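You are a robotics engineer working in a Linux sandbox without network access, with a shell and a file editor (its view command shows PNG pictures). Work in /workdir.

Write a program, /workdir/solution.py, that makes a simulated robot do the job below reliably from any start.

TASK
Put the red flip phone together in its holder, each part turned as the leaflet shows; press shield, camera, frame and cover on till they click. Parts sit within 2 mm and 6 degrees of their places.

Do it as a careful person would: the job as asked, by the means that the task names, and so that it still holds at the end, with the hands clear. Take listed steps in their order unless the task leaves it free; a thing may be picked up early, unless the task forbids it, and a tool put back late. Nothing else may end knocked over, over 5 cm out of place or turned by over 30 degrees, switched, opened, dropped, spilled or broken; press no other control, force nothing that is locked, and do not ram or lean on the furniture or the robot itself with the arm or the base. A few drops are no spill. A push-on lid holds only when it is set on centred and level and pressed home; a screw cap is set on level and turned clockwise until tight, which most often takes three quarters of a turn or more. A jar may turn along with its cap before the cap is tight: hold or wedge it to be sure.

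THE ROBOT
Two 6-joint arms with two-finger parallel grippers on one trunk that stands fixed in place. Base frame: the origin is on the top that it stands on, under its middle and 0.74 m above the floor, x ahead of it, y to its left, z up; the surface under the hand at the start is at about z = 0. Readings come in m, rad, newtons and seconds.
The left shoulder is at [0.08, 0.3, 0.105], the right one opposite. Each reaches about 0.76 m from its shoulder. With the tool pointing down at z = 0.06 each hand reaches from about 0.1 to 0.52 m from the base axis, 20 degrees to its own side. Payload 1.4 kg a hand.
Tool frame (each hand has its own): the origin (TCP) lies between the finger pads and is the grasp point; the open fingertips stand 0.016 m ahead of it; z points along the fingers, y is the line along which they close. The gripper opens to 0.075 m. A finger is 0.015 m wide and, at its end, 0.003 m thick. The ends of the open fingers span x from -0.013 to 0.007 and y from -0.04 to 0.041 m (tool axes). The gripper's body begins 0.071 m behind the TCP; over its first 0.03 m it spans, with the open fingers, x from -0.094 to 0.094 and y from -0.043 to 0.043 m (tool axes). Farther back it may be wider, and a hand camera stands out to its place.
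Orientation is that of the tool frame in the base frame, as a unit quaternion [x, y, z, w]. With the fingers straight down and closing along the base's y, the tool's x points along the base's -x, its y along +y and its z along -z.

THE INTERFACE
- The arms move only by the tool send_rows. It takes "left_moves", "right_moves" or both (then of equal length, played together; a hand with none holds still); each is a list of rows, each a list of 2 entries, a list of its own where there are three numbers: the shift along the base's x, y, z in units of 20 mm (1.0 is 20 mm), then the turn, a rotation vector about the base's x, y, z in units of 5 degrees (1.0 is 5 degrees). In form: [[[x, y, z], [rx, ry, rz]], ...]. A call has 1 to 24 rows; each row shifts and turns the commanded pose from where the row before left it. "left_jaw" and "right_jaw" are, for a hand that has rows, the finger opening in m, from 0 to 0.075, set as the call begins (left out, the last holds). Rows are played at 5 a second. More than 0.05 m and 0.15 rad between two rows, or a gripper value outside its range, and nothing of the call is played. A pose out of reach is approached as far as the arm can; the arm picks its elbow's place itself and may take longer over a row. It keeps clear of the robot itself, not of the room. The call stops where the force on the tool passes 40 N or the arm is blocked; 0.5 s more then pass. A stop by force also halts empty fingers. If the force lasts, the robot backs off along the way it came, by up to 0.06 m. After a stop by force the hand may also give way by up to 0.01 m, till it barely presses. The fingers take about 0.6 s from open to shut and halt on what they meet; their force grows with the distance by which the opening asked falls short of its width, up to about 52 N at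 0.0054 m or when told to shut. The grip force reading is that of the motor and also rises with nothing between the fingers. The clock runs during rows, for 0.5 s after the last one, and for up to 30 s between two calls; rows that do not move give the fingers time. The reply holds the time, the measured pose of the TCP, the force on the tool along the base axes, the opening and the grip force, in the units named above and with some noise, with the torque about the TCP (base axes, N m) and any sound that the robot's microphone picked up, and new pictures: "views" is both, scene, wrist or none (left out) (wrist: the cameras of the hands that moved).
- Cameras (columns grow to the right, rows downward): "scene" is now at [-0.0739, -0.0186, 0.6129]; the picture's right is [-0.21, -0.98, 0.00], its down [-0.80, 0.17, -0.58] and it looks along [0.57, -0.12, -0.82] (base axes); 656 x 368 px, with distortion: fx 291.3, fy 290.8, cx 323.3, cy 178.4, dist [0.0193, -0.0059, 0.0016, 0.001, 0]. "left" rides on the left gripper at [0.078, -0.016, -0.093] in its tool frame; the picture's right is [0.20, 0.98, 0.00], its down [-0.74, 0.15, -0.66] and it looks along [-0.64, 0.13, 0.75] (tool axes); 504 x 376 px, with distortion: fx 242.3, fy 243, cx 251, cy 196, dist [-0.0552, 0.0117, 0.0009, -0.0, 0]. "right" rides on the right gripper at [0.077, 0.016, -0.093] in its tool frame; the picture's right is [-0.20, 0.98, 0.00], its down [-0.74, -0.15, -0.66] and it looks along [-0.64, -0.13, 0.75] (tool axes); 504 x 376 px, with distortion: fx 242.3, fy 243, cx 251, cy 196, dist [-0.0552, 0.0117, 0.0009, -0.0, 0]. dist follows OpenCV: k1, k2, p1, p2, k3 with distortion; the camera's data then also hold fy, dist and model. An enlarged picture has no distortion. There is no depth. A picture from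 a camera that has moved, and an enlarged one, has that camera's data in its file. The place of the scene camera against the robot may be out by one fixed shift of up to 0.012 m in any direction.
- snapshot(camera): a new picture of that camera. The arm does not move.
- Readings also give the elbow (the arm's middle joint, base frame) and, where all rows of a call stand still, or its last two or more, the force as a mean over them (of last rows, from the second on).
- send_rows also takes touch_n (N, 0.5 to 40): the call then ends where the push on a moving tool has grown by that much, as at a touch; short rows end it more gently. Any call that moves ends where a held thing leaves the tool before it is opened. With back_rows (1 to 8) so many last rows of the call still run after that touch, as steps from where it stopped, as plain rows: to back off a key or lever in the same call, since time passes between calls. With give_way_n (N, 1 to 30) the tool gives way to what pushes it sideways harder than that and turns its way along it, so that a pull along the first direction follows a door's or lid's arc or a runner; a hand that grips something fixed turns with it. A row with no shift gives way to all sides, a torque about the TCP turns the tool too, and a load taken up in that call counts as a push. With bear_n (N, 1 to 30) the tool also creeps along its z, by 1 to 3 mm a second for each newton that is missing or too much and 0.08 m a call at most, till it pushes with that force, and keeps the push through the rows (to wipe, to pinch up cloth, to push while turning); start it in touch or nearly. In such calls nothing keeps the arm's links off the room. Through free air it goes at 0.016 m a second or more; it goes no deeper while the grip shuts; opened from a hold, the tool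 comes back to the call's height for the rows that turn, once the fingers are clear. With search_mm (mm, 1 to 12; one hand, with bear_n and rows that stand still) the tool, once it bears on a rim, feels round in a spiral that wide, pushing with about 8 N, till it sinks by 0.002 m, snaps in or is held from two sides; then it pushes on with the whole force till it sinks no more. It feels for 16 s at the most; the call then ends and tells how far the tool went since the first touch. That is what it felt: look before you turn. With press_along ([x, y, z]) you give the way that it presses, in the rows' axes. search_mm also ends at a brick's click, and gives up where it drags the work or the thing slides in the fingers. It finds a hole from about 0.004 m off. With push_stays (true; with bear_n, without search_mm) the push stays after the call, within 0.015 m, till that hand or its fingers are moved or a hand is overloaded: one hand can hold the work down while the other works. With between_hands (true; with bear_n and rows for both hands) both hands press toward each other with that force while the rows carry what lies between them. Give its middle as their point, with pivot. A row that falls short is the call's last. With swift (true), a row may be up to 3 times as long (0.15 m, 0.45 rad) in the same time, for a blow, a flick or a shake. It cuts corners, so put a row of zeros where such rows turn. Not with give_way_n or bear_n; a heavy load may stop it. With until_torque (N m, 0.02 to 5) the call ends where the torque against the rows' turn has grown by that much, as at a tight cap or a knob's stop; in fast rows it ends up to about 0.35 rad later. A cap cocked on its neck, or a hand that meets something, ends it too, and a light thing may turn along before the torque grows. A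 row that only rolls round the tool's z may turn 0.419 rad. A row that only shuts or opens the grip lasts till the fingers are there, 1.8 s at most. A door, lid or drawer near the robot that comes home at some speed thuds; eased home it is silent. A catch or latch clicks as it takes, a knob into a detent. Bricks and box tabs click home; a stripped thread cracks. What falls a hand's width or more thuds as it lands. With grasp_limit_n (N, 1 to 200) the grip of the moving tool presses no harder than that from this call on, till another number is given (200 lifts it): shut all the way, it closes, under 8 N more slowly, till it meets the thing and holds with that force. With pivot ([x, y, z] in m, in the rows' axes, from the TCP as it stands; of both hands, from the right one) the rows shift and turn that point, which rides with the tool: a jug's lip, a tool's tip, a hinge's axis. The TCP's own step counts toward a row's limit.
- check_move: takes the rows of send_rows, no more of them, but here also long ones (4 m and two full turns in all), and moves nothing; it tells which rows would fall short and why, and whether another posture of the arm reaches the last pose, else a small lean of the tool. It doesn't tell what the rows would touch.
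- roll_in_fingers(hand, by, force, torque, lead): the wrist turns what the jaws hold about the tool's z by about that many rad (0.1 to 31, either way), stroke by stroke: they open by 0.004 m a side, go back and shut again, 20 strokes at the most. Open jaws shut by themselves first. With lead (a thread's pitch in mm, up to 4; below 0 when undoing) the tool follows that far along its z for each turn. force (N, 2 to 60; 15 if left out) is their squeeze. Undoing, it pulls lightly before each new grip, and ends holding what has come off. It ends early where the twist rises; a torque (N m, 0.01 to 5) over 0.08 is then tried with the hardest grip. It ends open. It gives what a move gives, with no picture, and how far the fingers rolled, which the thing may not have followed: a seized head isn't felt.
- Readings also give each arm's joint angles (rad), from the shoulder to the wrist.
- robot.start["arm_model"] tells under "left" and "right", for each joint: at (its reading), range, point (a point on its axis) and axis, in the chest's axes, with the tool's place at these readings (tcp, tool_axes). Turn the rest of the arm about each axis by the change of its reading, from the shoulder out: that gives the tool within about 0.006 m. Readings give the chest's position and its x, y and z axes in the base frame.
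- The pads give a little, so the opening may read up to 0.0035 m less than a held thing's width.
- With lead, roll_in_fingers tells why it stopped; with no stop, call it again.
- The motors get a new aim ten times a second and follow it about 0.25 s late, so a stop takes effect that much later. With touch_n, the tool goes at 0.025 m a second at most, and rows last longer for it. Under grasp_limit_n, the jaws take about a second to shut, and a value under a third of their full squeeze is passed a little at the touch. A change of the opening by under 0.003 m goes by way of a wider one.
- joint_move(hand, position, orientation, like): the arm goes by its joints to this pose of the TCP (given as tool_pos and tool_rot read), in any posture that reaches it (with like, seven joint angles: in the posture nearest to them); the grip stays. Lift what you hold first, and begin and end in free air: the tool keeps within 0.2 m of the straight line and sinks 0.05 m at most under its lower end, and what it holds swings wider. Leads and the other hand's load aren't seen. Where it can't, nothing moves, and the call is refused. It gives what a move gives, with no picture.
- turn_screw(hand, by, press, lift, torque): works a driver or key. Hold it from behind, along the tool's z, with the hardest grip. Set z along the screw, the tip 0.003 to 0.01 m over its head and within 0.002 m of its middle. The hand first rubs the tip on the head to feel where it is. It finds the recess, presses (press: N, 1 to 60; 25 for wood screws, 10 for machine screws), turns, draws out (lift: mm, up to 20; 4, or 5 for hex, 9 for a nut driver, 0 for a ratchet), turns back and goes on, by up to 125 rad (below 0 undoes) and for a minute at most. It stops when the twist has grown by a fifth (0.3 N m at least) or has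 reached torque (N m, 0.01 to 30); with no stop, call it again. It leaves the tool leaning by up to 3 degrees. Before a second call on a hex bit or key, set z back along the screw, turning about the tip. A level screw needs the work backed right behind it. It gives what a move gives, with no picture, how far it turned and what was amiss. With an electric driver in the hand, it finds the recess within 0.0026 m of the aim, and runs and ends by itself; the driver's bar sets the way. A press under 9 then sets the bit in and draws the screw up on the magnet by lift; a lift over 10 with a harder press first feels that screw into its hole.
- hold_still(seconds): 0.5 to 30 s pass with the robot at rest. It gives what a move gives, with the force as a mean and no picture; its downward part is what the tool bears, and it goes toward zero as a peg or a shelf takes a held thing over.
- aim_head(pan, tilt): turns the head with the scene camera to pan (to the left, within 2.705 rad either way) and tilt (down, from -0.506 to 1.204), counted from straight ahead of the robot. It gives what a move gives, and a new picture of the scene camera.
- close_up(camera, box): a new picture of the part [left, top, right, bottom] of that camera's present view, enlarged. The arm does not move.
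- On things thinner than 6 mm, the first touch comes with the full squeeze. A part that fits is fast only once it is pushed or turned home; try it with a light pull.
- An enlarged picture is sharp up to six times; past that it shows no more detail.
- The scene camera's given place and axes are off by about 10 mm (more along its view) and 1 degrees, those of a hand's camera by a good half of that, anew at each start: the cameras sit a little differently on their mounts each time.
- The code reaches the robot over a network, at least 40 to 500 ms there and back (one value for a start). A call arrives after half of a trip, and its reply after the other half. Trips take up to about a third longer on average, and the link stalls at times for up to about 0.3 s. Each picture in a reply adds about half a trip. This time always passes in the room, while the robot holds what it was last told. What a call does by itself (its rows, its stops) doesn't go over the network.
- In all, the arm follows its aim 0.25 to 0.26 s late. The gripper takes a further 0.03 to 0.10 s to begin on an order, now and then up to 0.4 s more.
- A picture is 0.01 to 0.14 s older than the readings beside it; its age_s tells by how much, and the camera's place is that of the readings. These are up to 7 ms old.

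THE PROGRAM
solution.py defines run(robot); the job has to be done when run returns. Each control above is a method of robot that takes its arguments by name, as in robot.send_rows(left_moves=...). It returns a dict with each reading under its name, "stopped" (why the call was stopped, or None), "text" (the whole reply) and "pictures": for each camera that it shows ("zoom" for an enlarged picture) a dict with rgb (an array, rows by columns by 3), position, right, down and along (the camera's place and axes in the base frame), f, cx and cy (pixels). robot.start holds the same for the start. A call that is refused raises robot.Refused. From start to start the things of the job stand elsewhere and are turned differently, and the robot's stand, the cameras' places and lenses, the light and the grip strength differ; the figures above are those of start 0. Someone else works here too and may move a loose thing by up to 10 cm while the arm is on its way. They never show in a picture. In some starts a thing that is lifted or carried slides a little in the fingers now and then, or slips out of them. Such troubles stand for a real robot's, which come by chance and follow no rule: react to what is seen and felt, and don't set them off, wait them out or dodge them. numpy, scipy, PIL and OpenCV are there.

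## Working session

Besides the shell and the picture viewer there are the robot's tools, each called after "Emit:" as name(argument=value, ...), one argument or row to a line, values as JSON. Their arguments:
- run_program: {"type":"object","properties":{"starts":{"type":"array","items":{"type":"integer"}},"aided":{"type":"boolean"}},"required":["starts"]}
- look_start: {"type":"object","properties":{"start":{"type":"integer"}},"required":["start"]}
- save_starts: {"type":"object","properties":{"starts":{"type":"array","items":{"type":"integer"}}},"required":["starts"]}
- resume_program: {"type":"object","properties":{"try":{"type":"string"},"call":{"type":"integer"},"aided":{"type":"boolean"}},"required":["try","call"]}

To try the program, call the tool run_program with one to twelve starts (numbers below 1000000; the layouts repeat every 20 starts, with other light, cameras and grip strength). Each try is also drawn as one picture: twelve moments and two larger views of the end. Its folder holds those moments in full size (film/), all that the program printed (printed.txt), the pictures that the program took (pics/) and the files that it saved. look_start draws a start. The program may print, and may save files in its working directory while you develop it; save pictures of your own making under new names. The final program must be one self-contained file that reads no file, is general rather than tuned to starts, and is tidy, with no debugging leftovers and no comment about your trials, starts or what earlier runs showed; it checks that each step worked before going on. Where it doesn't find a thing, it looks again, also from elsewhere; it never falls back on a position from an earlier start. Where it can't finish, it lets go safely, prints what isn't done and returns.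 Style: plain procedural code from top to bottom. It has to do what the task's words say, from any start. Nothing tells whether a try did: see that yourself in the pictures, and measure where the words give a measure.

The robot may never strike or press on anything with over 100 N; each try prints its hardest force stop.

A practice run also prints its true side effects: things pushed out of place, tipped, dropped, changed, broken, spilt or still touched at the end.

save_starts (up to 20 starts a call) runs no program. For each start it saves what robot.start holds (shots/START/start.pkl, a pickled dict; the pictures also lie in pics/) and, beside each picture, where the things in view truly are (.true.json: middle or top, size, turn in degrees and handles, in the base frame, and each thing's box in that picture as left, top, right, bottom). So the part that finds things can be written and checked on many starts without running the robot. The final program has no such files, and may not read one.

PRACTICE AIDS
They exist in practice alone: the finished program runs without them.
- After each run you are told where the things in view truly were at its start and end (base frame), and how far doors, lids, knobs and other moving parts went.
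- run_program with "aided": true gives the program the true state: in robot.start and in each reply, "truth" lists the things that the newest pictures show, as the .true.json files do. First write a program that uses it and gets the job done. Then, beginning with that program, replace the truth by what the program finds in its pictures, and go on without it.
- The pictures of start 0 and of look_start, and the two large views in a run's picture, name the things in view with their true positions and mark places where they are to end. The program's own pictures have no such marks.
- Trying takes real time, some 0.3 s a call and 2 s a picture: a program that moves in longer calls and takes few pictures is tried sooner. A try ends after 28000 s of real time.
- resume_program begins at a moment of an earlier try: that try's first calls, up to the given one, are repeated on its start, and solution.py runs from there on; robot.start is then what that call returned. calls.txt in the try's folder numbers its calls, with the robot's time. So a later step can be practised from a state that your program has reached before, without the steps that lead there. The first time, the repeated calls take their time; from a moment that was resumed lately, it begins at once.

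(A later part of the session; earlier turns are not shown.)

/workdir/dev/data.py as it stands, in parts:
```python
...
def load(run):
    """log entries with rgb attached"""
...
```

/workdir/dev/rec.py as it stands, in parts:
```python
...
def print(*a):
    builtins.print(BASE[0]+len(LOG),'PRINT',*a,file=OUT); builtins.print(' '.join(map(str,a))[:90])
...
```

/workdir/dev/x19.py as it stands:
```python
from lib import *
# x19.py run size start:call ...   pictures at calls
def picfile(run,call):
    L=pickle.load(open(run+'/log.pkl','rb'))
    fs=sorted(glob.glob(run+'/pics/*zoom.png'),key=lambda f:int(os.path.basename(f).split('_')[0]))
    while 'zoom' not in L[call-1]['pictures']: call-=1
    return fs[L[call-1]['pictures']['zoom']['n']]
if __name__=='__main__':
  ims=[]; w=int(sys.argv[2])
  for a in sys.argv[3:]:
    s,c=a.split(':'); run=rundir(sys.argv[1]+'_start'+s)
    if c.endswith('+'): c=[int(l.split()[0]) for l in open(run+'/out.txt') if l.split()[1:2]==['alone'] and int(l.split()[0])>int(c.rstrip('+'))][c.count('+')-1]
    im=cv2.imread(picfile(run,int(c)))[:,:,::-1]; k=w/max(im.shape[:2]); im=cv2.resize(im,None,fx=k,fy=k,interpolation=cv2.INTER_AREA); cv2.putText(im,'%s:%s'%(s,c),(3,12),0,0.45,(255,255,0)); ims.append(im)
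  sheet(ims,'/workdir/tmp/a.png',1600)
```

Emit:
run_program(
  starts=[240,241,242,243,244,245,246,247,248,249,250,251],
)

```text
start 240: the program ran to its end; ended at 1086 s after 787 calls; force stops 0; side effects: none; picture: runs/047_start240/film.png
truly, at the start (base frame, m): flip phone housing middle [0.221, 0.077, 0.007], turned 175.0 degrees; key mat middle [0.397, 0.161, 0.015], turned -99.0 degrees; circuit board middle [0.41, 0.24, 0.015], turned -99.0 degrees; sim card middle [0.376, -0.192, 0.013], turned -89.0 degrees; ringer middle [0.377, -0.242, 0.015], turned -89.0 degrees; flat battery middle [0.378, -0.301, 0.016], turned -89.0 degrees; shield can middle [0.374, -0.099, 0.014], turned -89.0 degrees; camera module middle [0.375, -0.147, 0.016], turned -89.0 degrees; middle frame middle [0.123, -0.116, 0.005], turned 134.0 degrees; battery cover middle [0.423, 0.323, 0.015], turned -99.0 degrees; wide parts rest middle [0.41, 0.24, 0.007], turned -99.0 degrees; narrow parts rest middle [0.376, -0.203, 0.007], turned -89.0 degrees; case hood middle [0.41, 0.565, 0.04], turned -90.0 degrees; leaflet middle [0.621, 0.039, 0.133], turned -89.0 degrees; board rest middle [0.46, 0.675, 0.007], turned -90.0 degrees; contact plate middle [0.35, 0.685, 0.007], turned -90.0 degrees
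truly, at the end (base frame, m): flip phone housing middle [0.373, 0.03, 0.017], turned -90.0 degrees; key mat middle [0.357, 0.03, 0.02], turned -90.0 degrees; circuit board middle [0.371, 0.029, 0.024], turned -90.0 degrees; camera module middle [0.411, 0.016, 0.026], turned -89.0 degrees; middle frame middle [0.37, 0.03, 0.026], turned -90.0 degrees; battery cover middle [0.37, 0.03, 0.03], turned -90.0 degrees; wide parts rest middle [0.41, 0.24, 0.007], turned -99.0 degrees; narrow parts rest middle [0.376, -0.203, 0.007], turned -89.0 degrees; case hood middle [0.41, 0.565, 0.04], turned -90.0 degrees; usb board middle [0.46, 0.675, 0.02], turned -90.0 degrees; board rest middle [0.46, 0.675, 0.007], turned -90.0 degrees
camera: the fingers have not shut on the camera
The phone is put together.

start 241: the program ran to its end; ended at 1103 s after 616 calls; force stops 0; side effects: none; picture: runs/047_start241/film.png
truly, at the start (base frame, m): flip phone housing middle [0.225, 0.014, 0.007], turned 30.0 degrees; key mat middle [0.322, 0.178, 0.015], turned -63.0 degrees; circuit board middle [0.285, 0.25, 0.015], turned -63.0 degrees; sim card middle [0.405, -0.15, 0.013], turned -101.0 degrees; ringer middle [0.395, -0.199, 0.015], turned -101.0 degrees; flat battery middle [0.385, -0.257, 0.016], turned -101.0 degrees; shield can middle [0.422, -0.059, 0.014], turned -101.0 degrees; camera module middle [0.413, -0.106, 0.016], turned -101.0 degrees; middle frame middle [0.175, -0.183, 0.005], turned 122.0 degrees; battery cover middle [0.246, 0.324, 0.015], turned -63.0 degrees; wide parts rest middle [0.285, 0.25, 0.007], turned -63.0 degrees; narrow parts rest middle [0.403, -0.161, 0.007], turned -101.0 degrees; case hood middle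 [0.41, 0.565, 0.04], turned -90.0 degrees; leaflet middle [0.616, -0.029, 0.133], turned -92.0 degrees; contact plate middle [0.35, 0.685, 0.007], turned -90.0 degrees
truly, at the end (base frame, m): flip phone housing middle [0.373, 0.029, 0.017], turned -90.0 degrees; key mat middle [0.357, 0.029, 0.02], turned -90.0 degrees; circuit board middle [0.371, 0.029, 0.024], turned -90.0 degrees; camera module middle [0.411, 0.016, 0.026], turned -89.0 degrees; middle frame middle [0.371, 0.03, 0.026], turned -90.0 degrees; battery cover middle [0.371, 0.03, 0.03], turned -90.0 degrees; wide parts rest middle [0.285, 0.25, 0.007], turned -63.0 degrees; case hood middle [0.41, 0.565, 0.04], turned -90.0 degrees; narrow parts rest middle [0.403, -0.161, 0.007], turned -101.0 degrees; usb board middle [0.46, 0.675, 0.02], turned -90.0 degrees; board rest middle [0.46, 0.675, 0.007], turned -90.0 degrees
frame: the frame is no longer where it was
The phone is put together.

start 242: the program ran to its end; ended at 1508 s after 1017 calls; force stops 0; side effects: none; picture: runs/047_start242/film.png
truly, at the start (base frame, m): flip phone housing middle [0.188, -0.167, 0.007], turned 79.0 degrees; key mat middle [0.232, 0.091, 0.015], turned -118.0 degrees; circuit board middle [0.27, 0.161, 0.015], turned -118.0 degrees; sim card middle [0.365, -0.264, 0.013], turned -90.0 degrees; ringer middle [0.365, -0.314, 0.015], turned -90.0 degrees; flat battery middle [0.365, -0.373, 0.016], turned -90.0 degrees; shield can middle [0.365, -0.171, 0.014], turned -90.0 degrees; camera module middle [0.365, -0.219, 0.016], turned -90.0 degrees; battery cover middle [0.309, 0.235, 0.015], turned -118.0 degrees; narrow parts rest middle [0.365, -0.275, 0.007], turned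 -90.0 degrees; case hood middle [0.31, 0.465, 0.04], turned -90.0 degrees; wide parts rest middle [0.27, 0.161, 0.007], turned -118.0 degrees; usb board middle [0.36, 0.575, 0.02], turned -90.0 degrees; board rest middle [0.36, 0.575, 0.007], turned -90.0 degrees; leaflet middle [0.518, -0.004, 0.133], turned -88.0 degrees; contact plate middle [0.25, 0.585, 0.007], turned -90.0 degrees
truly, at the end (base frame, m): flip phone housing middle [0.273, -0.07, 0.017], turned -90.0 degrees; circuit board middle [0.27, -0.071, 0.026], turned -93.0 degrees; sim card middle [0.365, -0.264, 0.013], turned -90.0 degrees; ringer middle [0.365, -0.314, 0.015], turned -90.0 degrees; flat battery middle [0.365, -0.373, 0.016], turned -90.0 degrees; shield can middle [0.292, -0.066, 0.027], turned -92.0 degrees; middle frame middle [0.236, -0.424, 0.005], turned 66.0 degrees; battery cover middle [0.309, 0.235, 0.015], turned -118.0 degrees; case hood middle [0.31, 0.465, 0.04], turned -90.0 degrees; narrow parts rest middle [0.365, -0.275, 0.007], turned -90.0 degrees; wide parts rest middle [0.27, 0.161, 0.007], turned -118.0 degrees; usb board middle [0.36, 0.575, 0.02], turned -90.0 degrees; board rest middle [0.36, 0.575, 0.007], turned -90.0 degrees; leaflet middle [0.529, 0.71, 0.133], turned -90.0 degrees; leaflet middle [0.518, -0.004, 0.133], turned -88.0 degrees
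camera: the fingers do not get round the camera
camera: the fingers do not get round the camera
camera: the camera is not to be found within reach
camera: the camera is not to be found within reach
camera: the camera is not to be found within reach
camera: the camera is not to be found within reach
camera: the camera is not to be found within reach
camera: the camera is not to be found within reach
camera: the camera is not to be found within reach
camera: the camera is not to be found within reach
camera: the camera is not to be found within reach
camera: the camera is not to be found within reach
camera: the camera is not to be found within reach
camera: the camera is not to be found within reach
camera: the camera is not to be found within reach
camera: the camera is not to be found within reach
camera: the camera is not to be found within reach
camera: the camera is not to be found within reach
camera: the camera is not to be found within reach
the camera could not be fitted
Not fitted: camera, sim, frame, ringer, battery, cover

start 243: the program ran to its end; ended at 902 s after 597 calls; force stops 0; side effects: none; picture: runs/047_start243/film.png
truly, at the start (base frame, m): flip phone housing middle [0.189, -0.069, 0.007], turned 79.0 degrees; key mat middle [0.383, 0.133, 0.015], turned -104.0 degrees; circuit board middle [0.402, 0.211, 0.015], turned -104.0 degrees; sim card middle [0.465, -0.214, 0.013], turned -90.0 degrees; ringer middle [0.465, -0.264, 0.015], turned -90.0 degrees; flat battery middle [0.465, -0.323, 0.016], turned -90.0 degrees; shield can middle [0.465, -0.121, 0.014], turned -90.0 degrees; camera module middle [0.465, -0.169, 0.016], turned -90.0 degrees; middle frame middle [0.335, -0.169, 0.005], turned -67.0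 degrees; battery cover middle [0.422, 0.293, 0.015], turned -104.0 degrees; wide parts rest middle [0.402, 0.211, 0.007], turned -104.0 degrees; narrow parts rest middle [0.465, -0.225, 0.007], turned -90.0 degrees; case hood middle [0.41, 0.515, 0.04], turned -90.0 degrees; leaflet middle [0.624, -0.023, 0.133], turned -91.0 degrees; contact plate middle [0.35, 0.635, 0.007], turned -90.0 degrees
truly, at the end (base frame, m): flip phone housing middle [0.373, -0.021, 0.017], turned -90.0 degrees; key mat middle [0.356, -0.02, 0.02], turned -90.0 degrees; circuit board middle [0.37, -0.021, 0.024], turned -90.0 degrees; camera module middle [0.41, -0.034, 0.026], turned -89.0 degrees; middle frame middle [0.37, -0.02, 0.026], turned -90.0 degrees; battery cover middle [0.37, -0.02, 0.03], turned -90.0 degrees; case hood middle [0.41, 0.515, 0.04], turned -90.0 degrees; wide parts rest middle [0.402, 0.211, 0.007], turned -104.0 degrees; narrow parts rest middle [0.465, -0.225, 0.007], turned -90.0 degrees; contact plate middle [0.35, 0.635, 0.007], turned -90.0 degrees; usb board middle [0.46, 0.625, 0.02], turned -90.0 degrees; board rest middle [0.46, 0.625, 0.007], turned -90.0 degrees
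board: stopped in row 14 (left hand): the held thing left the tool; the commanded pose is 
board: the fingers have not shut on the board
The phone is put together.

start 244: the program ran to its end; ended at 930 s after 634 calls; force stops 0; side effects: none; picture: runs/047_start244/film.png
truly, at the start (base frame, m): flip phone housing middle [0.223, -0.001, 0.007], turned 9.0 degrees; key mat middle [0.401, 0.201, 0.015], turned -72.0 degrees; circuit board middle [0.376, 0.277, 0.015], turned -72.0 degrees; sim card middle [0.436, -0.149, 0.013], turned -106.0 degrees; ringer middle [0.422, -0.197, 0.015], turned -106.0 degrees; flat battery middle [0.406, -0.254, 0.016], turned -106.0 degrees; shield can middle [0.462, -0.06, 0.014], turned -106.0 degrees; camera module middle [0.448, -0.106, 0.016], turned -106.0 degrees; middle frame middle [0.246, -0.309, 0.005], turned 22.0 degrees; battery cover middle [0.35, 0.357, 0.015], turned -72.0 degrees; wide parts rest middle [0.376, 0.277, 0.007], turned -72.0 degrees; narrow parts rest middle [0.433, -0.16, 0.007], turned -106.0 degrees; case hood middle [0.41, 0.565, 0.04], turned -90.0 degrees; leaflet middle [0.616, 0.0, 0.133], turned -92.0 degrees; contact plate middle [0.35, 0.685, 0.007], turned -90.0 degrees
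truly, at the end (base frame, m): flip phone housing middle [0.373, 0.029, 0.017], turned -90.0 degrees; key mat middle [0.356, 0.029, 0.02], turned -90.0 degrees; circuit board middle [0.37, 0.029, 0.024], turned -90.0 degrees; camera module middle [0.41, 0.016, 0.026], turned -90.0 degrees; middle frame middle [0.371, 0.03, 0.026], turned -90.0 degrees; battery cover middle [0.371, 0.03, 0.03], turned -90.0 degrees; wide parts rest middle [0.376, 0.277, 0.007], turned -72.0 degrees; case hood middle [0.41, 0.565, 0.04], turned -90.0 degrees; narrow parts rest middle [0.433, -0.16, 0.007], turned -106.0 degrees; usb board middle [0.46, 0.675, 0.02], turned -90.0 degrees; board rest middle [0.46, 0.675, 0.007], turned -90.0 degrees
board: stopped in row 6 (left hand): the held thing left the tool; the commanded pose is n
The phone is put together.

start 245: the program ran to its end; ended at 973 s after 640 calls; force stops 0; side effects: none; picture: runs/047_start245/film.png
truly, at the start (base frame, m): flip phone housing middle [0.201, 0.073, 0.007], turned -92.0 degrees; key mat middle [0.359, 0.13, 0.015], turned -94.0 degrees; circuit board middle [0.364, 0.21, 0.015], turned -94.0 degrees; sim card middle [0.402, -0.22, 0.013], turned -89.0 degrees; ringer middle [0.402, -0.27, 0.015], turned -89.0 degrees; flat battery middle [0.403, -0.329, 0.016], turned -89.0 degrees; shield can middle [0.401, -0.127, 0.014], turned -89.0 degrees; camera module middle [0.401, -0.175, 0.016], turned -89.0 degrees; middle frame middle [0.273, -0.26, 0.005], turned 89.0 degrees; battery cover middle [0.37, 0.294, 0.015], turned -94.0 degrees; narrow parts rest middle [0.402, -0.231, 0.007], turned -89.0 degrees; wide parts rest middle [0.364, 0.21, 0.007], turned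 -94.0 degrees; case hood middle [0.36, 0.515, 0.04], turned -90.0 degrees; leaflet middle [0.568, 0.001, 0.133], turned -89.0 degrees; usb board middle [0.41, 0.625, 0.02], turned -90.0 degrees; board rest middle [0.41, 0.625, 0.007], turned -90.0 degrees
truly, at the end (base frame, m): flip phone housing middle [0.323, -0.021, 0.017], turned -90.0 degrees; key mat middle [0.307, -0.02, 0.02], turned -90.0 degrees; circuit board middle [0.32, -0.021, 0.024], turned -90.0 degrees; camera module middle [0.36, -0.034, 0.026], turned -94.0 degrees; middle frame middle [0.321, -0.02, 0.026], turned -90.0 degrees; battery cover middle [0.321, -0.02, 0.03], turned -90.0 degrees; case hood middle [0.36, 0.515, 0.04], turned -90.0 degrees; wide parts rest middle [0.364, 0.21, 0.007], turned -94.0 degrees; narrow parts rest middle [0.402, -0.231, 0.007], turned -89.0 degrees; usb board middle [0.41, 0.625, 0.02], turned -90.0 degrees; board rest middle [0.41, 0.625, 0.007], turned -90.0 degrees
camera: the fingers have not shut on the camera
The phone is put together.

start 246: the program ran to its end; ended at 949 s after 676 calls; force stops 0; side effects: none; picture: runs/047_start246/film.png
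truly, at the start (base frame, m): flip phone housing middle [0.146, 0.069, 0.007], turned 121.0 degrees; key mat middle [0.349, 0.199, 0.015], turned -82.0 degrees; circuit board middle [0.338, 0.278, 0.015], turned -82.0 degrees; sim card middle [0.383, -0.115, 0.013], turned -85.0 degrees; ringer middle [0.388, -0.164, 0.015], turned -85.0 degrees; flat battery middle [0.393, -0.223, 0.016], turned -85.0 degrees; shield can middle [0.374, -0.022, 0.014], turned -85.0 degrees; middle frame middle [0.276, -0.074, 0.005], turned 176.0 degrees; battery cover middle [0.326, 0.361, 0.015], turned -82.0 degrees; wide parts rest middle [0.338, 0.278, 0.007], turned -82.0 degrees; narrow parts rest middle [0.384, -0.125, 0.007], turned -85.0 degrees; leaflet middle [0.569, 0.059, 0.133], turned -92.0 degrees; case hood middle [0.36, 0.615, 0.04], turned -90.0 degrees; usb board middle [0.41, 0.725, 0.02], turned -90.0 degrees; board rest middle [0.41, 0.725, 0.007], turned -90.0 degrees
truly, at the end (base frame, m): flip phone housing middle [0.323, 0.079, 0.017], turned -90.0 degrees; key mat middle [0.306, 0.079, 0.02], turned -90.0 degrees; circuit board middle [0.321, 0.079, 0.024], turned -90.0 degrees; camera module middle [0.361, 0.066, 0.026], turned -91.0 degrees; middle frame middle [0.321, 0.08, 0.026], turned -90.0 degrees; battery cover middle [0.321, 0.08, 0.03], turned -89.0 degrees; wide parts rest middle [0.338, 0.278, 0.007], turned -82.0 degrees; case hood middle [0.36, 0.615, 0.04], turned -90.0 degrees; narrow parts rest middle [0.384, -0.125, 0.007], turned -85.0 degrees; leaflet middle [0.569, 0.059, 0.133], turned -92.0 degrees
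The phone is put together.

start 247: the program ran to its end; ended at 963 s after 651 calls; force stops 0; side effects: none; picture: runs/047_start247/film.png
truly, at the start (base frame, m): flip phone housing middle [0.229, 0.044, 0.007], turned 37.0 degrees; key mat middle [0.314, 0.19, 0.015], turned -87.0 degrees; circuit board middle [0.31, 0.27, 0.015], turned -87.0 degrees; sim card middle [0.447, -0.221, 0.013], turned -98.0 degrees; ringer middle [0.44, -0.27, 0.015], turned -98.0 degrees; flat battery middle [0.432, -0.329, 0.016], turned -98.0 degrees; shield can middle [0.46, -0.129, 0.014], turned -98.0 degrees; camera module middle [0.453, -0.176, 0.016], turned -98.0 degrees; middle frame middle [0.307, -0.21, 0.005], turned -107.0 degrees; battery cover middle [0.305, 0.354, 0.015], turned -87.0 degrees; narrow parts rest middle [0.446, -0.232, 0.007], turned -98.0 degrees; wide parts rest middle [0.31, 0.27, 0.007], turned -87.0 degrees; case hood middle [0.41, 0.565, 0.04], turned -90.0 degrees; leaflet middle [0.626, 0.081, 0.133], turned -91.0 degrees; contact plate middle [0.35, 0.685, 0.007], turned -90.0 degrees
truly, at the end (base frame, m): flip phone housing middle [0.373, 0.029, 0.017], turned -90.0 degrees; key mat middle [0.356, 0.029, 0.02], turned -90.0 degrees; circuit board middle [0.37, 0.029, 0.024], turned -90.0 degrees; camera module middle [0.41, 0.016, 0.026], turned -90.0 degrees; middle frame middle [0.371, 0.03, 0.026], turned -91.0 degrees; battery cover middle [0.371, 0.03, 0.03], turned -91.0 degrees; wide parts rest middle [0.31, 0.27, 0.007], turned -87.0 degrees; narrow parts rest middle [0.446, -0.232, 0.007], turned -98.0 degrees; case hood middle [0.41, 0.565, 0.04], turned -90.0 degrees; usb board middle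 [0.46, 0.675, 0.02], turned -90.0 degrees; board rest middle [0.46, 0.675, 0.007], turned -90.0 degrees; leaflet middle [0.626, 0.081, 0.133], turned -91.0 degrees
The phone is put together.

start 248: the program ran to its end; ended at 1429 s after 754 calls; force stops 0; side effects: none; picture: runs/047_start248/film.png
truly, at the start (base frame, m): flip phone housing middle [0.224, -0.007, 0.007], turned -28.0 degrees; key mat middle [0.226, 0.202, 0.015], turned -123.0 degrees; circuit board middle [0.269, 0.269, 0.015], turned -123.0 degrees; sim card middle [0.409, -0.127, 0.013], turned -110.0 degrees; ringer middle [0.392, -0.173, 0.015], turned -110.0 degrees; flat battery middle [0.372, -0.229, 0.016], turned -110.0 degrees; shield can middle [0.441, -0.039, 0.014], turned -110.0 degrees; camera module middle [0.424, -0.084, 0.016], turned -110.0 degrees; middle frame middle [0.258, -0.23, 0.005], turned 63.0 degrees; battery cover middle [0.315, 0.34, 0.015], turned -123.0 degrees; wide parts rest middle [0.269, 0.269, 0.007], turned -123.0 degrees; narrow parts rest middle [0.405, -0.137, 0.007], turned -110.0 degrees; leaflet middle [0.615, 0.11, 0.133], turned -89.0 degrees; case hood middle [0.41, 0.615, 0.04], turned -90.0 degrees
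truly, at the end (base frame, m): flip phone housing middle [0.373, 0.079, 0.017], turned -90.0 degrees; camera module middle [0.41, 0.066, 0.026], turned -89.0 degrees; middle frame middle [0.371, 0.08, 0.026], turned -90.0 degrees; battery cover middle [0.371, 0.08, 0.03], turned -90.0 degrees; wide parts rest middle [0.269, 0.269, 0.007], turned -123.0 degrees; narrow parts rest middle [0.405, -0.137, 0.007], turned -110.0 degrees; case hood middle [0.41, 0.615, 0.04], turned -90.0 degrees; leaflet middle [0.615, 0.11, 0.133], turned -89.0 degrees; board rest middle [0.46, 0.725, 0.007], turned -90.0 degrees
camera: the fingers have not shut on the camera
The phone is put together.

start 249: the program ran to its end; ended at 854 s after 560 calls; force stops 0; side effects: none; picture: runs/047_start249/film.png
truly, at the start (base frame, m): flip phone housing middle [0.228, -0.077, 0.007], turned -72.0 degrees; key mat middle [0.368, 0.145, 0.015], turned -64.0 degrees; circuit board middle [0.332, 0.217, 0.015], turned -64.0 degrees; sim card middle [0.434, -0.24, 0.013], turned -100.0 degrees; ringer middle [0.425, -0.289, 0.015], turned -100.0 degrees; flat battery middle [0.414, -0.347, 0.016], turned -100.0 degrees; shield can middle [0.451, -0.148, 0.014], turned -100.0 degrees; camera module middle [0.442, -0.195, 0.016], turned -100.0 degrees; middle frame middle [0.249, -0.214, 0.005], turned -104.0 degrees; battery cover middle [0.295, 0.292, 0.015], turned -64.0 degrees; narrow parts rest middle [0.432, -0.25, 0.007], turned -100.0 degrees; wide parts rest middle [0.332, 0.217, 0.007], turned -64.0 degrees; case hood middle [0.41, 0.515, 0.04], turned -90.0 degrees; leaflet middle [0.617, -0.047, 0.133], turned -90.0 degrees; contact plate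 middle [0.35, 0.635, 0.007], turned -90.0 degrees
truly, at the end (base frame, m): flip phone housing middle [0.373, -0.021, 0.017], turned -90.0 degrees; key mat middle [0.357, -0.02, 0.02], turned -90.0 degrees; circuit board middle [0.37, -0.021, 0.024], turned -90.0 degrees; camera module middle [0.41, -0.034, 0.026], turned -90.0 degrees; middle frame middle [0.371, -0.02, 0.026], turned -90.0 degrees; battery cover middle [0.371, -0.02, 0.03], turned -90.0 degrees; wide parts rest middle [0.332, 0.217, 0.007], turned -64.0 degrees; case hood middle [0.41, 0.515, 0.04], turned -90.0 degrees; narrow parts rest middle [0.432, -0.25, 0.007], turned -100.0 degrees; contact plate middle [0.35, 0.635, 0.007], turned -90.0 degrees; usb board middle [0.46, 0.625, 0.02], turned -90.0 degrees; board rest middle [0.46, 0.625, 0.007], turned -90.0 degrees
The phone is put together.

start 250: the program ran to its end; ended at 1064 s after 717 calls; force stops 0; side effects: none; picture: runs/047_start250/film.png
truly, at the start (base frame, m): flip phone housing middle [0.192, -0.162, 0.007], turned 34.0 degrees; key mat middle [0.298, 0.168, 0.015], turned -63.0 degrees; circuit board middle [0.262, 0.239, 0.015], turned -63.0 degrees; sim card middle [0.362, -0.153, 0.013], turned -83.0 degrees; ringer middle [0.369, -0.202, 0.015], turned -83.0 degrees; flat battery middle [0.376, -0.261, 0.016], turned -83.0 degrees; shield can middle [0.351, -0.061, 0.014], turned -83.0 degrees; camera module middle [0.357, -0.108, 0.016], turned -83.0 degrees; middle frame middle [0.393, -0.355, 0.005], turned 112.0 degrees; battery cover middle [0.223, 0.314, 0.015], turned -63.0 degrees; narrow parts rest middle [0.364, -0.164, 0.007], turned -83.0 degrees; wide parts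 rest middle [0.262, 0.239, 0.007], turned -63.0 degrees; case hood middle [0.31, 0.565, 0.04], turned -90.0 degrees; leaflet middle [0.529, 0.03, 0.133], turned -90.0 degrees; usb board middle [0.36, 0.675, 0.02], turned -90.0 degrees; board rest middle [0.36, 0.675, 0.007], turned -90.0 degrees
truly, at the end (base frame, m): flip phone housing middle [0.273, 0.03, 0.017], turned -90.0 degrees; camera module middle [0.31, 0.016, 0.026], turned -92.0 degrees; middle frame middle [0.27, 0.03, 0.026], turned -90.0 degrees; battery cover middle [0.27, 0.03, 0.03], turned -90.0 degrees; wide parts rest middle [0.262, 0.239, 0.007], turned -63.0 degrees; case hood middle [0.31, 0.565, 0.04], turned -90.0 degrees; narrow parts rest middle [0.364, -0.164, 0.007], turned -83.0 degrees; leaflet middle [0.529, 0.03, 0.133], turned -90.0 degrees
key mat: stopped in row 11 (left hand): the held thing left the tool; the commanded pose i
frame: stopped in row 14 (right hand): the held thing left the tool; the commanded pose is
cover: stopped in row 20 (left hand): the held thing left the tool; the commanded pose is 
cover: the fingers do not get round the cover
cover: the fingers do not get round the cover
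cover: the fingers have not shut on the cover
cover: the fingers have not shut on the cover
The phone is put together.

start 251: the program ran to its end; ended at 975 s after 610 calls; force stops 0; side effects: none; picture: runs/047_start251/film.png
truly, at the start (base frame, m): flip phone housing middle [0.283, -0.091, 0.007], turned -14.0 degrees; key mat middle [0.315, 0.161, 0.015], turned -68.0 degrees; circuit board middle [0.285, 0.235, 0.015], turned -68.0 degrees; sim card middle [0.454, -0.181, 0.013], turned -83.0 degrees; ringer middle [0.46, -0.231, 0.015], turned -83.0 degrees; flat battery middle [0.467, -0.289, 0.016], turned -83.0 degrees; shield can middle [0.443, -0.089, 0.014], turned -83.0 degrees; camera module middle [0.449, -0.136, 0.016], turned -83.0 degrees; middle frame middle [0.294, -0.299, 0.005], turned 68.0 degrees; battery cover middle [0.253, 0.313, 0.015], turned -68.0 degrees; narrow parts rest middle [0.456, -0.192, 0.007], turned -83.0 degrees; wide parts rest middle [0.285, 0.235, 0.007], turned -68.0 degrees; case hood middle [0.41, 0.565, 0.04], turned -90.0 degrees; leaflet middle [0.629, 0.03, 0.133], turned -90.0 degrees; board rest middle [0.46, 0.675, 0.007], turned -90.0 degrees; contact plate middle [0.35, 0.685, 0.007], turned -90.0 degrees
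truly, at the end (base frame, m): flip phone housing middle [0.373, 0.029, 0.017], turned -90.0 degrees; camera module middle [0.41, 0.016, 0.026], turned -89.0 degrees; middle frame middle [0.371, 0.03, 0.026], turned -90.0 degrees; battery cover middle [0.371, 0.03, 0.03], turned -90.0 degrees; wide parts rest middle [0.285, 0.235, 0.007], turned -68.0 degrees; case hood middle [0.41, 0.565, 0.04], turned -90.0 degrees; narrow parts rest middle [0.456, -0.192, 0.007], turned -83.0 degrees; usb board middle [0.46, 0.675, 0.02], turned -90.0 degrees; board rest middle [0.46, 0.675, 0.007], turned -90.0 degrees
The phone is put together.
```

```bash
cd /workdir; sed -n '/done key mat/,$p' runs/047_start242/out.txt | grep -v "   !\|raw\|pick" | cut -c1-110 | head -90
```

```text
155 == done key mat wall 417 cpu 43 sim 231.1
158 on rest 0.87 [0.03 0.04 0.00 | -0.00 0.00 -0.09] 0.70
158 grasp left 0.00 [-4.00 0.00 -3.20 | 0.00 -4.00 0.00]
166 shut 45.10 [-2.82 0.48 -2.19 | 0.04 -4.10 -0.32] -0.10 Fz0 s0.76
171 set 5.04 [1.43 -3.66 35.30 | -0.27 -1.12 -0.20] 3.83 Fz-1 s0.88
174 set 5.03 [-1.92 4.10 8.67 | 1.47 -0.89 -0.36] 4.43 Fz1 s0.77
177 set 5.10 [0.01 0.43 14.63 | 0.42 -0.85 -0.01] 0.44 Fz2 s0.84
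180 set 5.19 [0.48 -0.39 5.49 | -0.12 -0.15 0.37] 0.71 Fz1 s0.82
183 set 4.91 [-0.37 -0.12 5.37 | 0.07 -0.01 0.02] 0.37 Fz2 s0.81
186 set 4.93 [0.31 0.01 4.99 | -0.02 0.40 0.27] 0.42 Fz7 s0.82
189 set 5.20 [-1.55 0.89 5.26 | 0.01 0.12 -0.25] 1.65 Fz5 s0.78
192 set 5.06 [0.10 0.55 5.26 | 0.20 -0.04 -0.11] 0.65 Fz5 s0.82
195 set 4.99 [-0.82 -0.53 5.03 | 0.07 0.65 0.16] 0.89 Fz7 s0.82
198 set 5.08 [0.02 0.92 5.08 | -0.14 -0.00 0.02] 0.94 Fz2 s0.78
201 set 5.34 [0.88 -1.03 5.56 | -0.24 -0.70 -0.15] 1.16 Fz3 s0.82
204 set 5.30 [0.67 -0.43 5.13 | -0.37 0.05 0.20] 0.75 Fz9 s0.83
207 set 4.67 [0.76 0.11 5.17 | 0.53 -0.52 -0.04] 0.77 Fz3 s0.83
210 set 5.30 [0.52 -0.38 5.18 | -0.21 0.58 0.16] 0.59 Fz9 s0.83
213 set 5.35 [-1.40 0.32 5.35 | -0.28 0.17 -0.42] 1.57 Fz4 s0.82
216 set 5.20 [-1.34 0.62 5.14 | -0.08 0.10 0.00] 1.34 Fz6 s0.82
219 set 5.23 [0.53 -0.82 5.34 | 0.04 -0.30 0.02] 0.83 Fz5 s0.83
222 set 4.92 [-0.14 -0.03 5.03 | 0.14 0.55 0.45] 0.42 Fz7 s0.83
232 result 0.77 [-0.30 0.28 0.18 | 0.26 -0.50 -0.35] 0.59
232 == done board wall 584 cpu 53 sim 327.0
236 on rest 1.00 [-0.03 -0.02 0.00 | 0.00 -0.00 -0.17] 1.00
236 on rest 1.00 [-0.12 -0.11 0.00 | 0.00 -0.00 -0.04] 1.00
236 grasp right 0.00 [-4.00 0.00 -0.80 | 0.00 -4.00 0.00]
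244 shut 22.00 [-1.78 0.62 -0.49 | 0.17 -4.15 -0.09] -1.10 Fz1 s0.98
249 set 2.33 [-1.35 -4.37 33.86 | -1.46 -0.11 -0.17] 4.40 Fz1 s0.83
252 set 2.33 [0.08 1.69 17.84 | 0.80 0.59 -0.69] 1.81 Fz2 s0.82
255 set 2.33 [-0.11 -0.62 2.93 | 0.00 0.15 -0.57] 0.71 Fz6 s0.78
258 set 2.30 [0.38 -1.17 2.96 | 0.20 0.15 -0.40] 1.24 Fz11 s0.80
261 set 2.33 [-0.24 -0.25 2.95 | 0.03 -0.26 0.05] 0.26 Fz9 s0.76
270 result 0.97 [-0.23 0.18 1.08 | 0.35 0.23 0.14] 0.26
271 touch 9.00 [3.97 0.01 -17.32 | -0.76 -15.58 -1.13] Fz-2 s0.97
273 touch 9.00 [2.39 -0.97 -2.76 | -0.75 -0.37 -0.33] Fz2 s0.82
275 touch 1.50 [0.79 -0.88 -0.78 | -0.52 -0.24 0.02] Fz2 s0.86
276 press 1.00 [-1.27 0.57 2.76 | 0.26 -14.63 -0.08] Fz6 s0.86
283 result 0.97 [0.05 0.04 -0.15 | 0.04 0.20 0.07] 0.07
283 == done shield wall 694 cpu 60 sim 402.9
285 on rest 1.00 [0.04 -0.02 0.00 | 0.00 -0.00 0.14] 1.00
285 on rest 1.00 [0.13 -0.04 0.00 | 0.00 -0.00 0.10] 1.00
285 grasp right 0.00 [-3.20 0.00 0.40 | 0.00 -4.00 0.00]
295 shut 10.10 [-3.53 -0.55 -0.79 | 0.04 -4.19 -0.27] -2.50 Fz1 s0.95
300 set 2.60 [-4.60 -1.98 36.88 | 0.76 -0.42 0.33] 4.64 Fz0 s0.84
303 set 2.61 [-1.05 -0.94 14.88 | -0.19 0.56 -0.41] 1.08 Fz1 s0.85
306 set 2.61 [-0.04 -0.94 2.19 | 0.27 0.36 -0.69] 1.00 Fz7 s0.84
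309 set 2.61 [0.91 -0.56 2.29 | -0.03 0.50 -0.50] 0.96 Fz6 s0.84
312 set 2.61 [0.85 0.53 2.31 | 0.03 0.03 -0.10] 0.86 Fz9 s0.84
315 set 2.60 [0.84 -0.87 2.33 | -0.12 0.49 -0.19] 0.89 Fz6 s0.84
318 set 2.61 [-0.98 -0.55 2.22 | -0.19 0.04 0.12] 0.99 Fz9 s0.85
321 set 2.60 [-0.20 -0.97 2.47 | 0.18 0.11 -0.14] 0.99 Fz4 s0.83
324 set 2.61 [0.17 0.18 2.42 | 0.12 0.02 0.05] 0.19 Fz3 s0.83
332 result 0.85 [-0.02 0.10 1.13 | -0.40 0.98 2.02] 0.30
333 touch 9.00 [5.76 -3.05 -13.54 | -1.34 -15.95 -1.65] Fz-2 s0.85
335 touch 9.00 [1.59 -1.17 -2.49 | -0.97 0.04 0.04] Fz2 s0.84
337 touch 1.50 [0.54 -1.14 -1.52 | -0.74 -0.03 0.19] Fz2 s0.82
342 press 0.00 [-1.58 -0.18 2.57 | 0.71 -15.15 -0.05] Fz22 s0.82
350 result 0.52 [1.26 -0.27 -1.30 | -2.40 -16.24 -1.59] 1.67
356 result 0.60 [1.46 0.45 -2.19 | 8.89 -15.85 -3.35] 1.88
358 alone 0.81 [313.03 -81.41 22.10 | -2.48 1.23 -4.38]
359 closer 0.82 [311.88 -81.34 23.39 | -2.46 0.70 -4.60]
359 grasp right 0.00 [-3.20 0.00 0.40 | 0.00 -4.60 0.00]
369 bias 0.00 [-0.00 0.00 0.00 | 0.00 0.00 0.00] Fz7 s0.78
387 PRINT camera: the fingers do not get round the camera
396 result 0.56 [-2.19 0.52 -1.16 | 13.90 0.57 -0.66] 2.26
402 result 0.59 [0.62 0.24 0.62 | 13.72 -14.69 3.42] 1.30
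404 alone 0.86 [321.49 -81.09 13.52 | 7.15 -21.79 -0.00]
405 closer 0.79 [320.76 -82.10 14.29 | -9.10 -24.10 -5.91]
405 grasp right 1.00 [-3.20 0.00 -0.80 | 0.00 20.45 0.00]
412 PRINT camera: the fingers do not get round the camera
422 result 0.50 [-2.76 0.69 1.10 | 9.36 -3.41 -0.37] 2.78
429 result 0.47 [0.34 0.24 -0.55 | -2.76 0.93 -0.35] 0.37
431 alone 0.84 [319.56 -90.10 16.19 | -12.47 -25.58 -8.03]
432 closer 0.73 [319.33 -90.07 16.90 | -13.77 -27.53 -8.93]
440 rest 0.86 [295.68 159.70 0.00 | 0.00 0.00 -28.00]
440 rest 0.75 [387.00 -276.00 0.00 | 0.00 0.00 0.00]
440 lead 0.39 [343.40 -90.30 6.00 | 0.00 0.00 -3.00]
440 lead 0.38 [390.90 -319.20 6.00 | 0.00 0.00 -1.50]
442 alone 0.41 [372.48 -221.40 -8.00 | 10.56 -5.36 -90.54]
443 closer 0.35 [371.11 -221.05 -5.66 | 11.32 -6.54 -91.34]
452 rest 0.80 [294.00 159.00 0.00 | 0.00 0.00 -28.00]
452 rest 0.29 [385.50 -264.00 0.00 | 0.00 0.00 0.00]
452 lead 0.34 [400.80 448.80 6.00 | 0.00 0.00 1.50]
452 lead 0.32 [388.20 -303.20 6.00 | 0.00 0.00 -1.50]
461 rest 0.86 [295.14 159.09 0.00 | 0.00 0.00 -28.00]
461 rest 0.76 [387.00 -276.00 0.00 | 0.00 0.00 0.00]
461 lead 0.38 [390.90 -319.20 6.00 | 0.00 0.00 -1.50]
461 lead 0.24 [175.35 371.04 6.00 | 0.00 0.00 43.00]
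461 PRINT camera: the camera is not to be found within reach
```

```bash
cd /workdir; sed -n '/^324 set/,/^402 result/p' runs/047_start242/out.txt | cut -c1-150; cd dev; python3 x19.py 047 400 242:332 242:337 242:346 242:350 242:359 242:369 242:387 242:405
python3 - <<'EOF'
import pickle
L=pickle.load(open('/workdir/runs/047_start242/log.pkl','rb'))
for i in range(335,344):
    d=L[i]; print(i+1,d['call'],d.get('right_tool_pos'),d.get('right_ft_force'),d.get('heard'))
EOF
```

```text
324 set 2.61 [0.17 0.18 2.42 | 0.12 0.02 0.05] 0.19 Fz3 s0.83
332 result 0.85 [-0.02 0.10 1.13 | -0.40 0.98 2.02] 0.30
333 touch 9.00 [5.76 -3.05 -13.54 | -1.34 -15.95 -1.65] Fz-2 s0.85
335 touch 9.00 [1.59 -1.17 -2.49 | -0.97 0.04 0.04] Fz2 s0.84
337 touch 1.50 [0.54 -1.14 -1.52 | -0.74 -0.03 0.19] Fz2 s0.82
342 press 0.00 [-1.58 -0.18 2.57 | 0.71 -15.15 -0.05] Fz22 s0.82
350 result 0.52 [1.26 -0.27 -1.30 | -2.40 -16.24 -1.59] 1.67
356 result 0.60 [1.46 0.45 -2.19 | 8.89 -15.85 -3.35] 1.88
358 alone 0.81 [313.03 -81.41 22.10 | -2.48 1.23 -4.38]
359 closer 0.82 [311.88 -81.34 23.39 | -2.46 0.70 -4.60]
359 grasp right 0.00 [-3.20 0.00 0.40 | 0.00 -4.60 0.00]
360 pick 14.00 [0.91 -1.01 -19.01 | -2.80 -0.20 -2.34] Fz0 s0.82
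362 pick 14.00 [3.25 -2.17 -8.06 | -2.60 -0.66 -0.52] Fz3 s0.82
364 pick 14.00 [-1.06 -0.51 4.64 | 1.07 -0.26 0.43] Fz2 s0.76
364 pick 2.00 [-1.06 -0.51 -7.36 | 1.07 -0.26 0.43] Fz2 s0.76
366 pick 2.00 [0.74 -0.79 -3.10 | -0.98 0.02 -1.34] Fz6 s0.80
368 pick 2.00 [1.35 -0.13 -3.50 | -0.34 0.01 -1.52] Fz7 s0.76
369 bias 0.00 [-0.00 0.00 0.00 | 0.00 0.00 0.00] Fz7 s0.78
371 pick 1.30 [2.75 0.88 -4.97 | 1.64 -1.29 0.27] Fz9 s0.73
373 pick 1.30 [-3.64 0.22 -0.19 | -0.18 -0.67 1.58] Fz7 s0.86
375 pick 1.30 [-2.05 0.21 0.72 | -0.90 0.09 1.51] Fz2 s0.88
377 pick 1.30 [0.55 -1.70 -1.83 | 0.28 0.52 0.95] Fz3 s0.86
379 pick 1.30 [-0.43 -0.10 -0.06 | 2.45 0.36 0.53] Fz8 s0.82
381 pick 1.30 [0.37 0.96 0.77 | 1.92 -0.10 1.75] Fz5 s0.80
383 pick 1.30 [-1.46 0.45 1.70 | 1.59 0.38 2.70] Fz3 s0.73
385 pick 1.30 [2.99 -1.21 -4.12 | -0.05 -3.70 0.64] Fz2 s0.78
387 pick 1.30 [10.11 -0.45 -8.98 | -1.04 -1.20 1.75] Fz11 s0.80
387 PRINT camera: the fingers do not get round the camera
396 result 0.56 [-2.19 0.52 -1.16 | 13.90 0.57 -0.66] 2.26
402 result 0.59 [0.62 0.24 0.62 | 13.72 -14.69 3.42] 1.30
336 send_rows [0.3074, -0.08, 0.0504] [0.0, 0.0, 2.2] None
337 close_up None None None
338 send_rows [0.3069, -0.081, 0.0464] [-0.6, -0.5, 2.7] None
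339 send_rows [0.3075, -0.0809, 0.0443] [-2.6, -1.5, 7.7] None
340 send_rows [0.3074, -0.0812, 0.0432] [-1.8, -0.8, 17.4] None
341 send_rows [0.3072, -0.0812, 0.043] [-1.2, -0.3, 19.6] None
342 send_rows [0.3072, -0.0814, 0.0428] [-1.8, -1.4, 22.0] None
343 send_rows [0.3109, -0.078, 0.0749] [0.7, 0.3, -1.9] None
344 send_rows [0.3124, -0.0818, 0.0744] [-4.5, -4.2, -1.1] None
```

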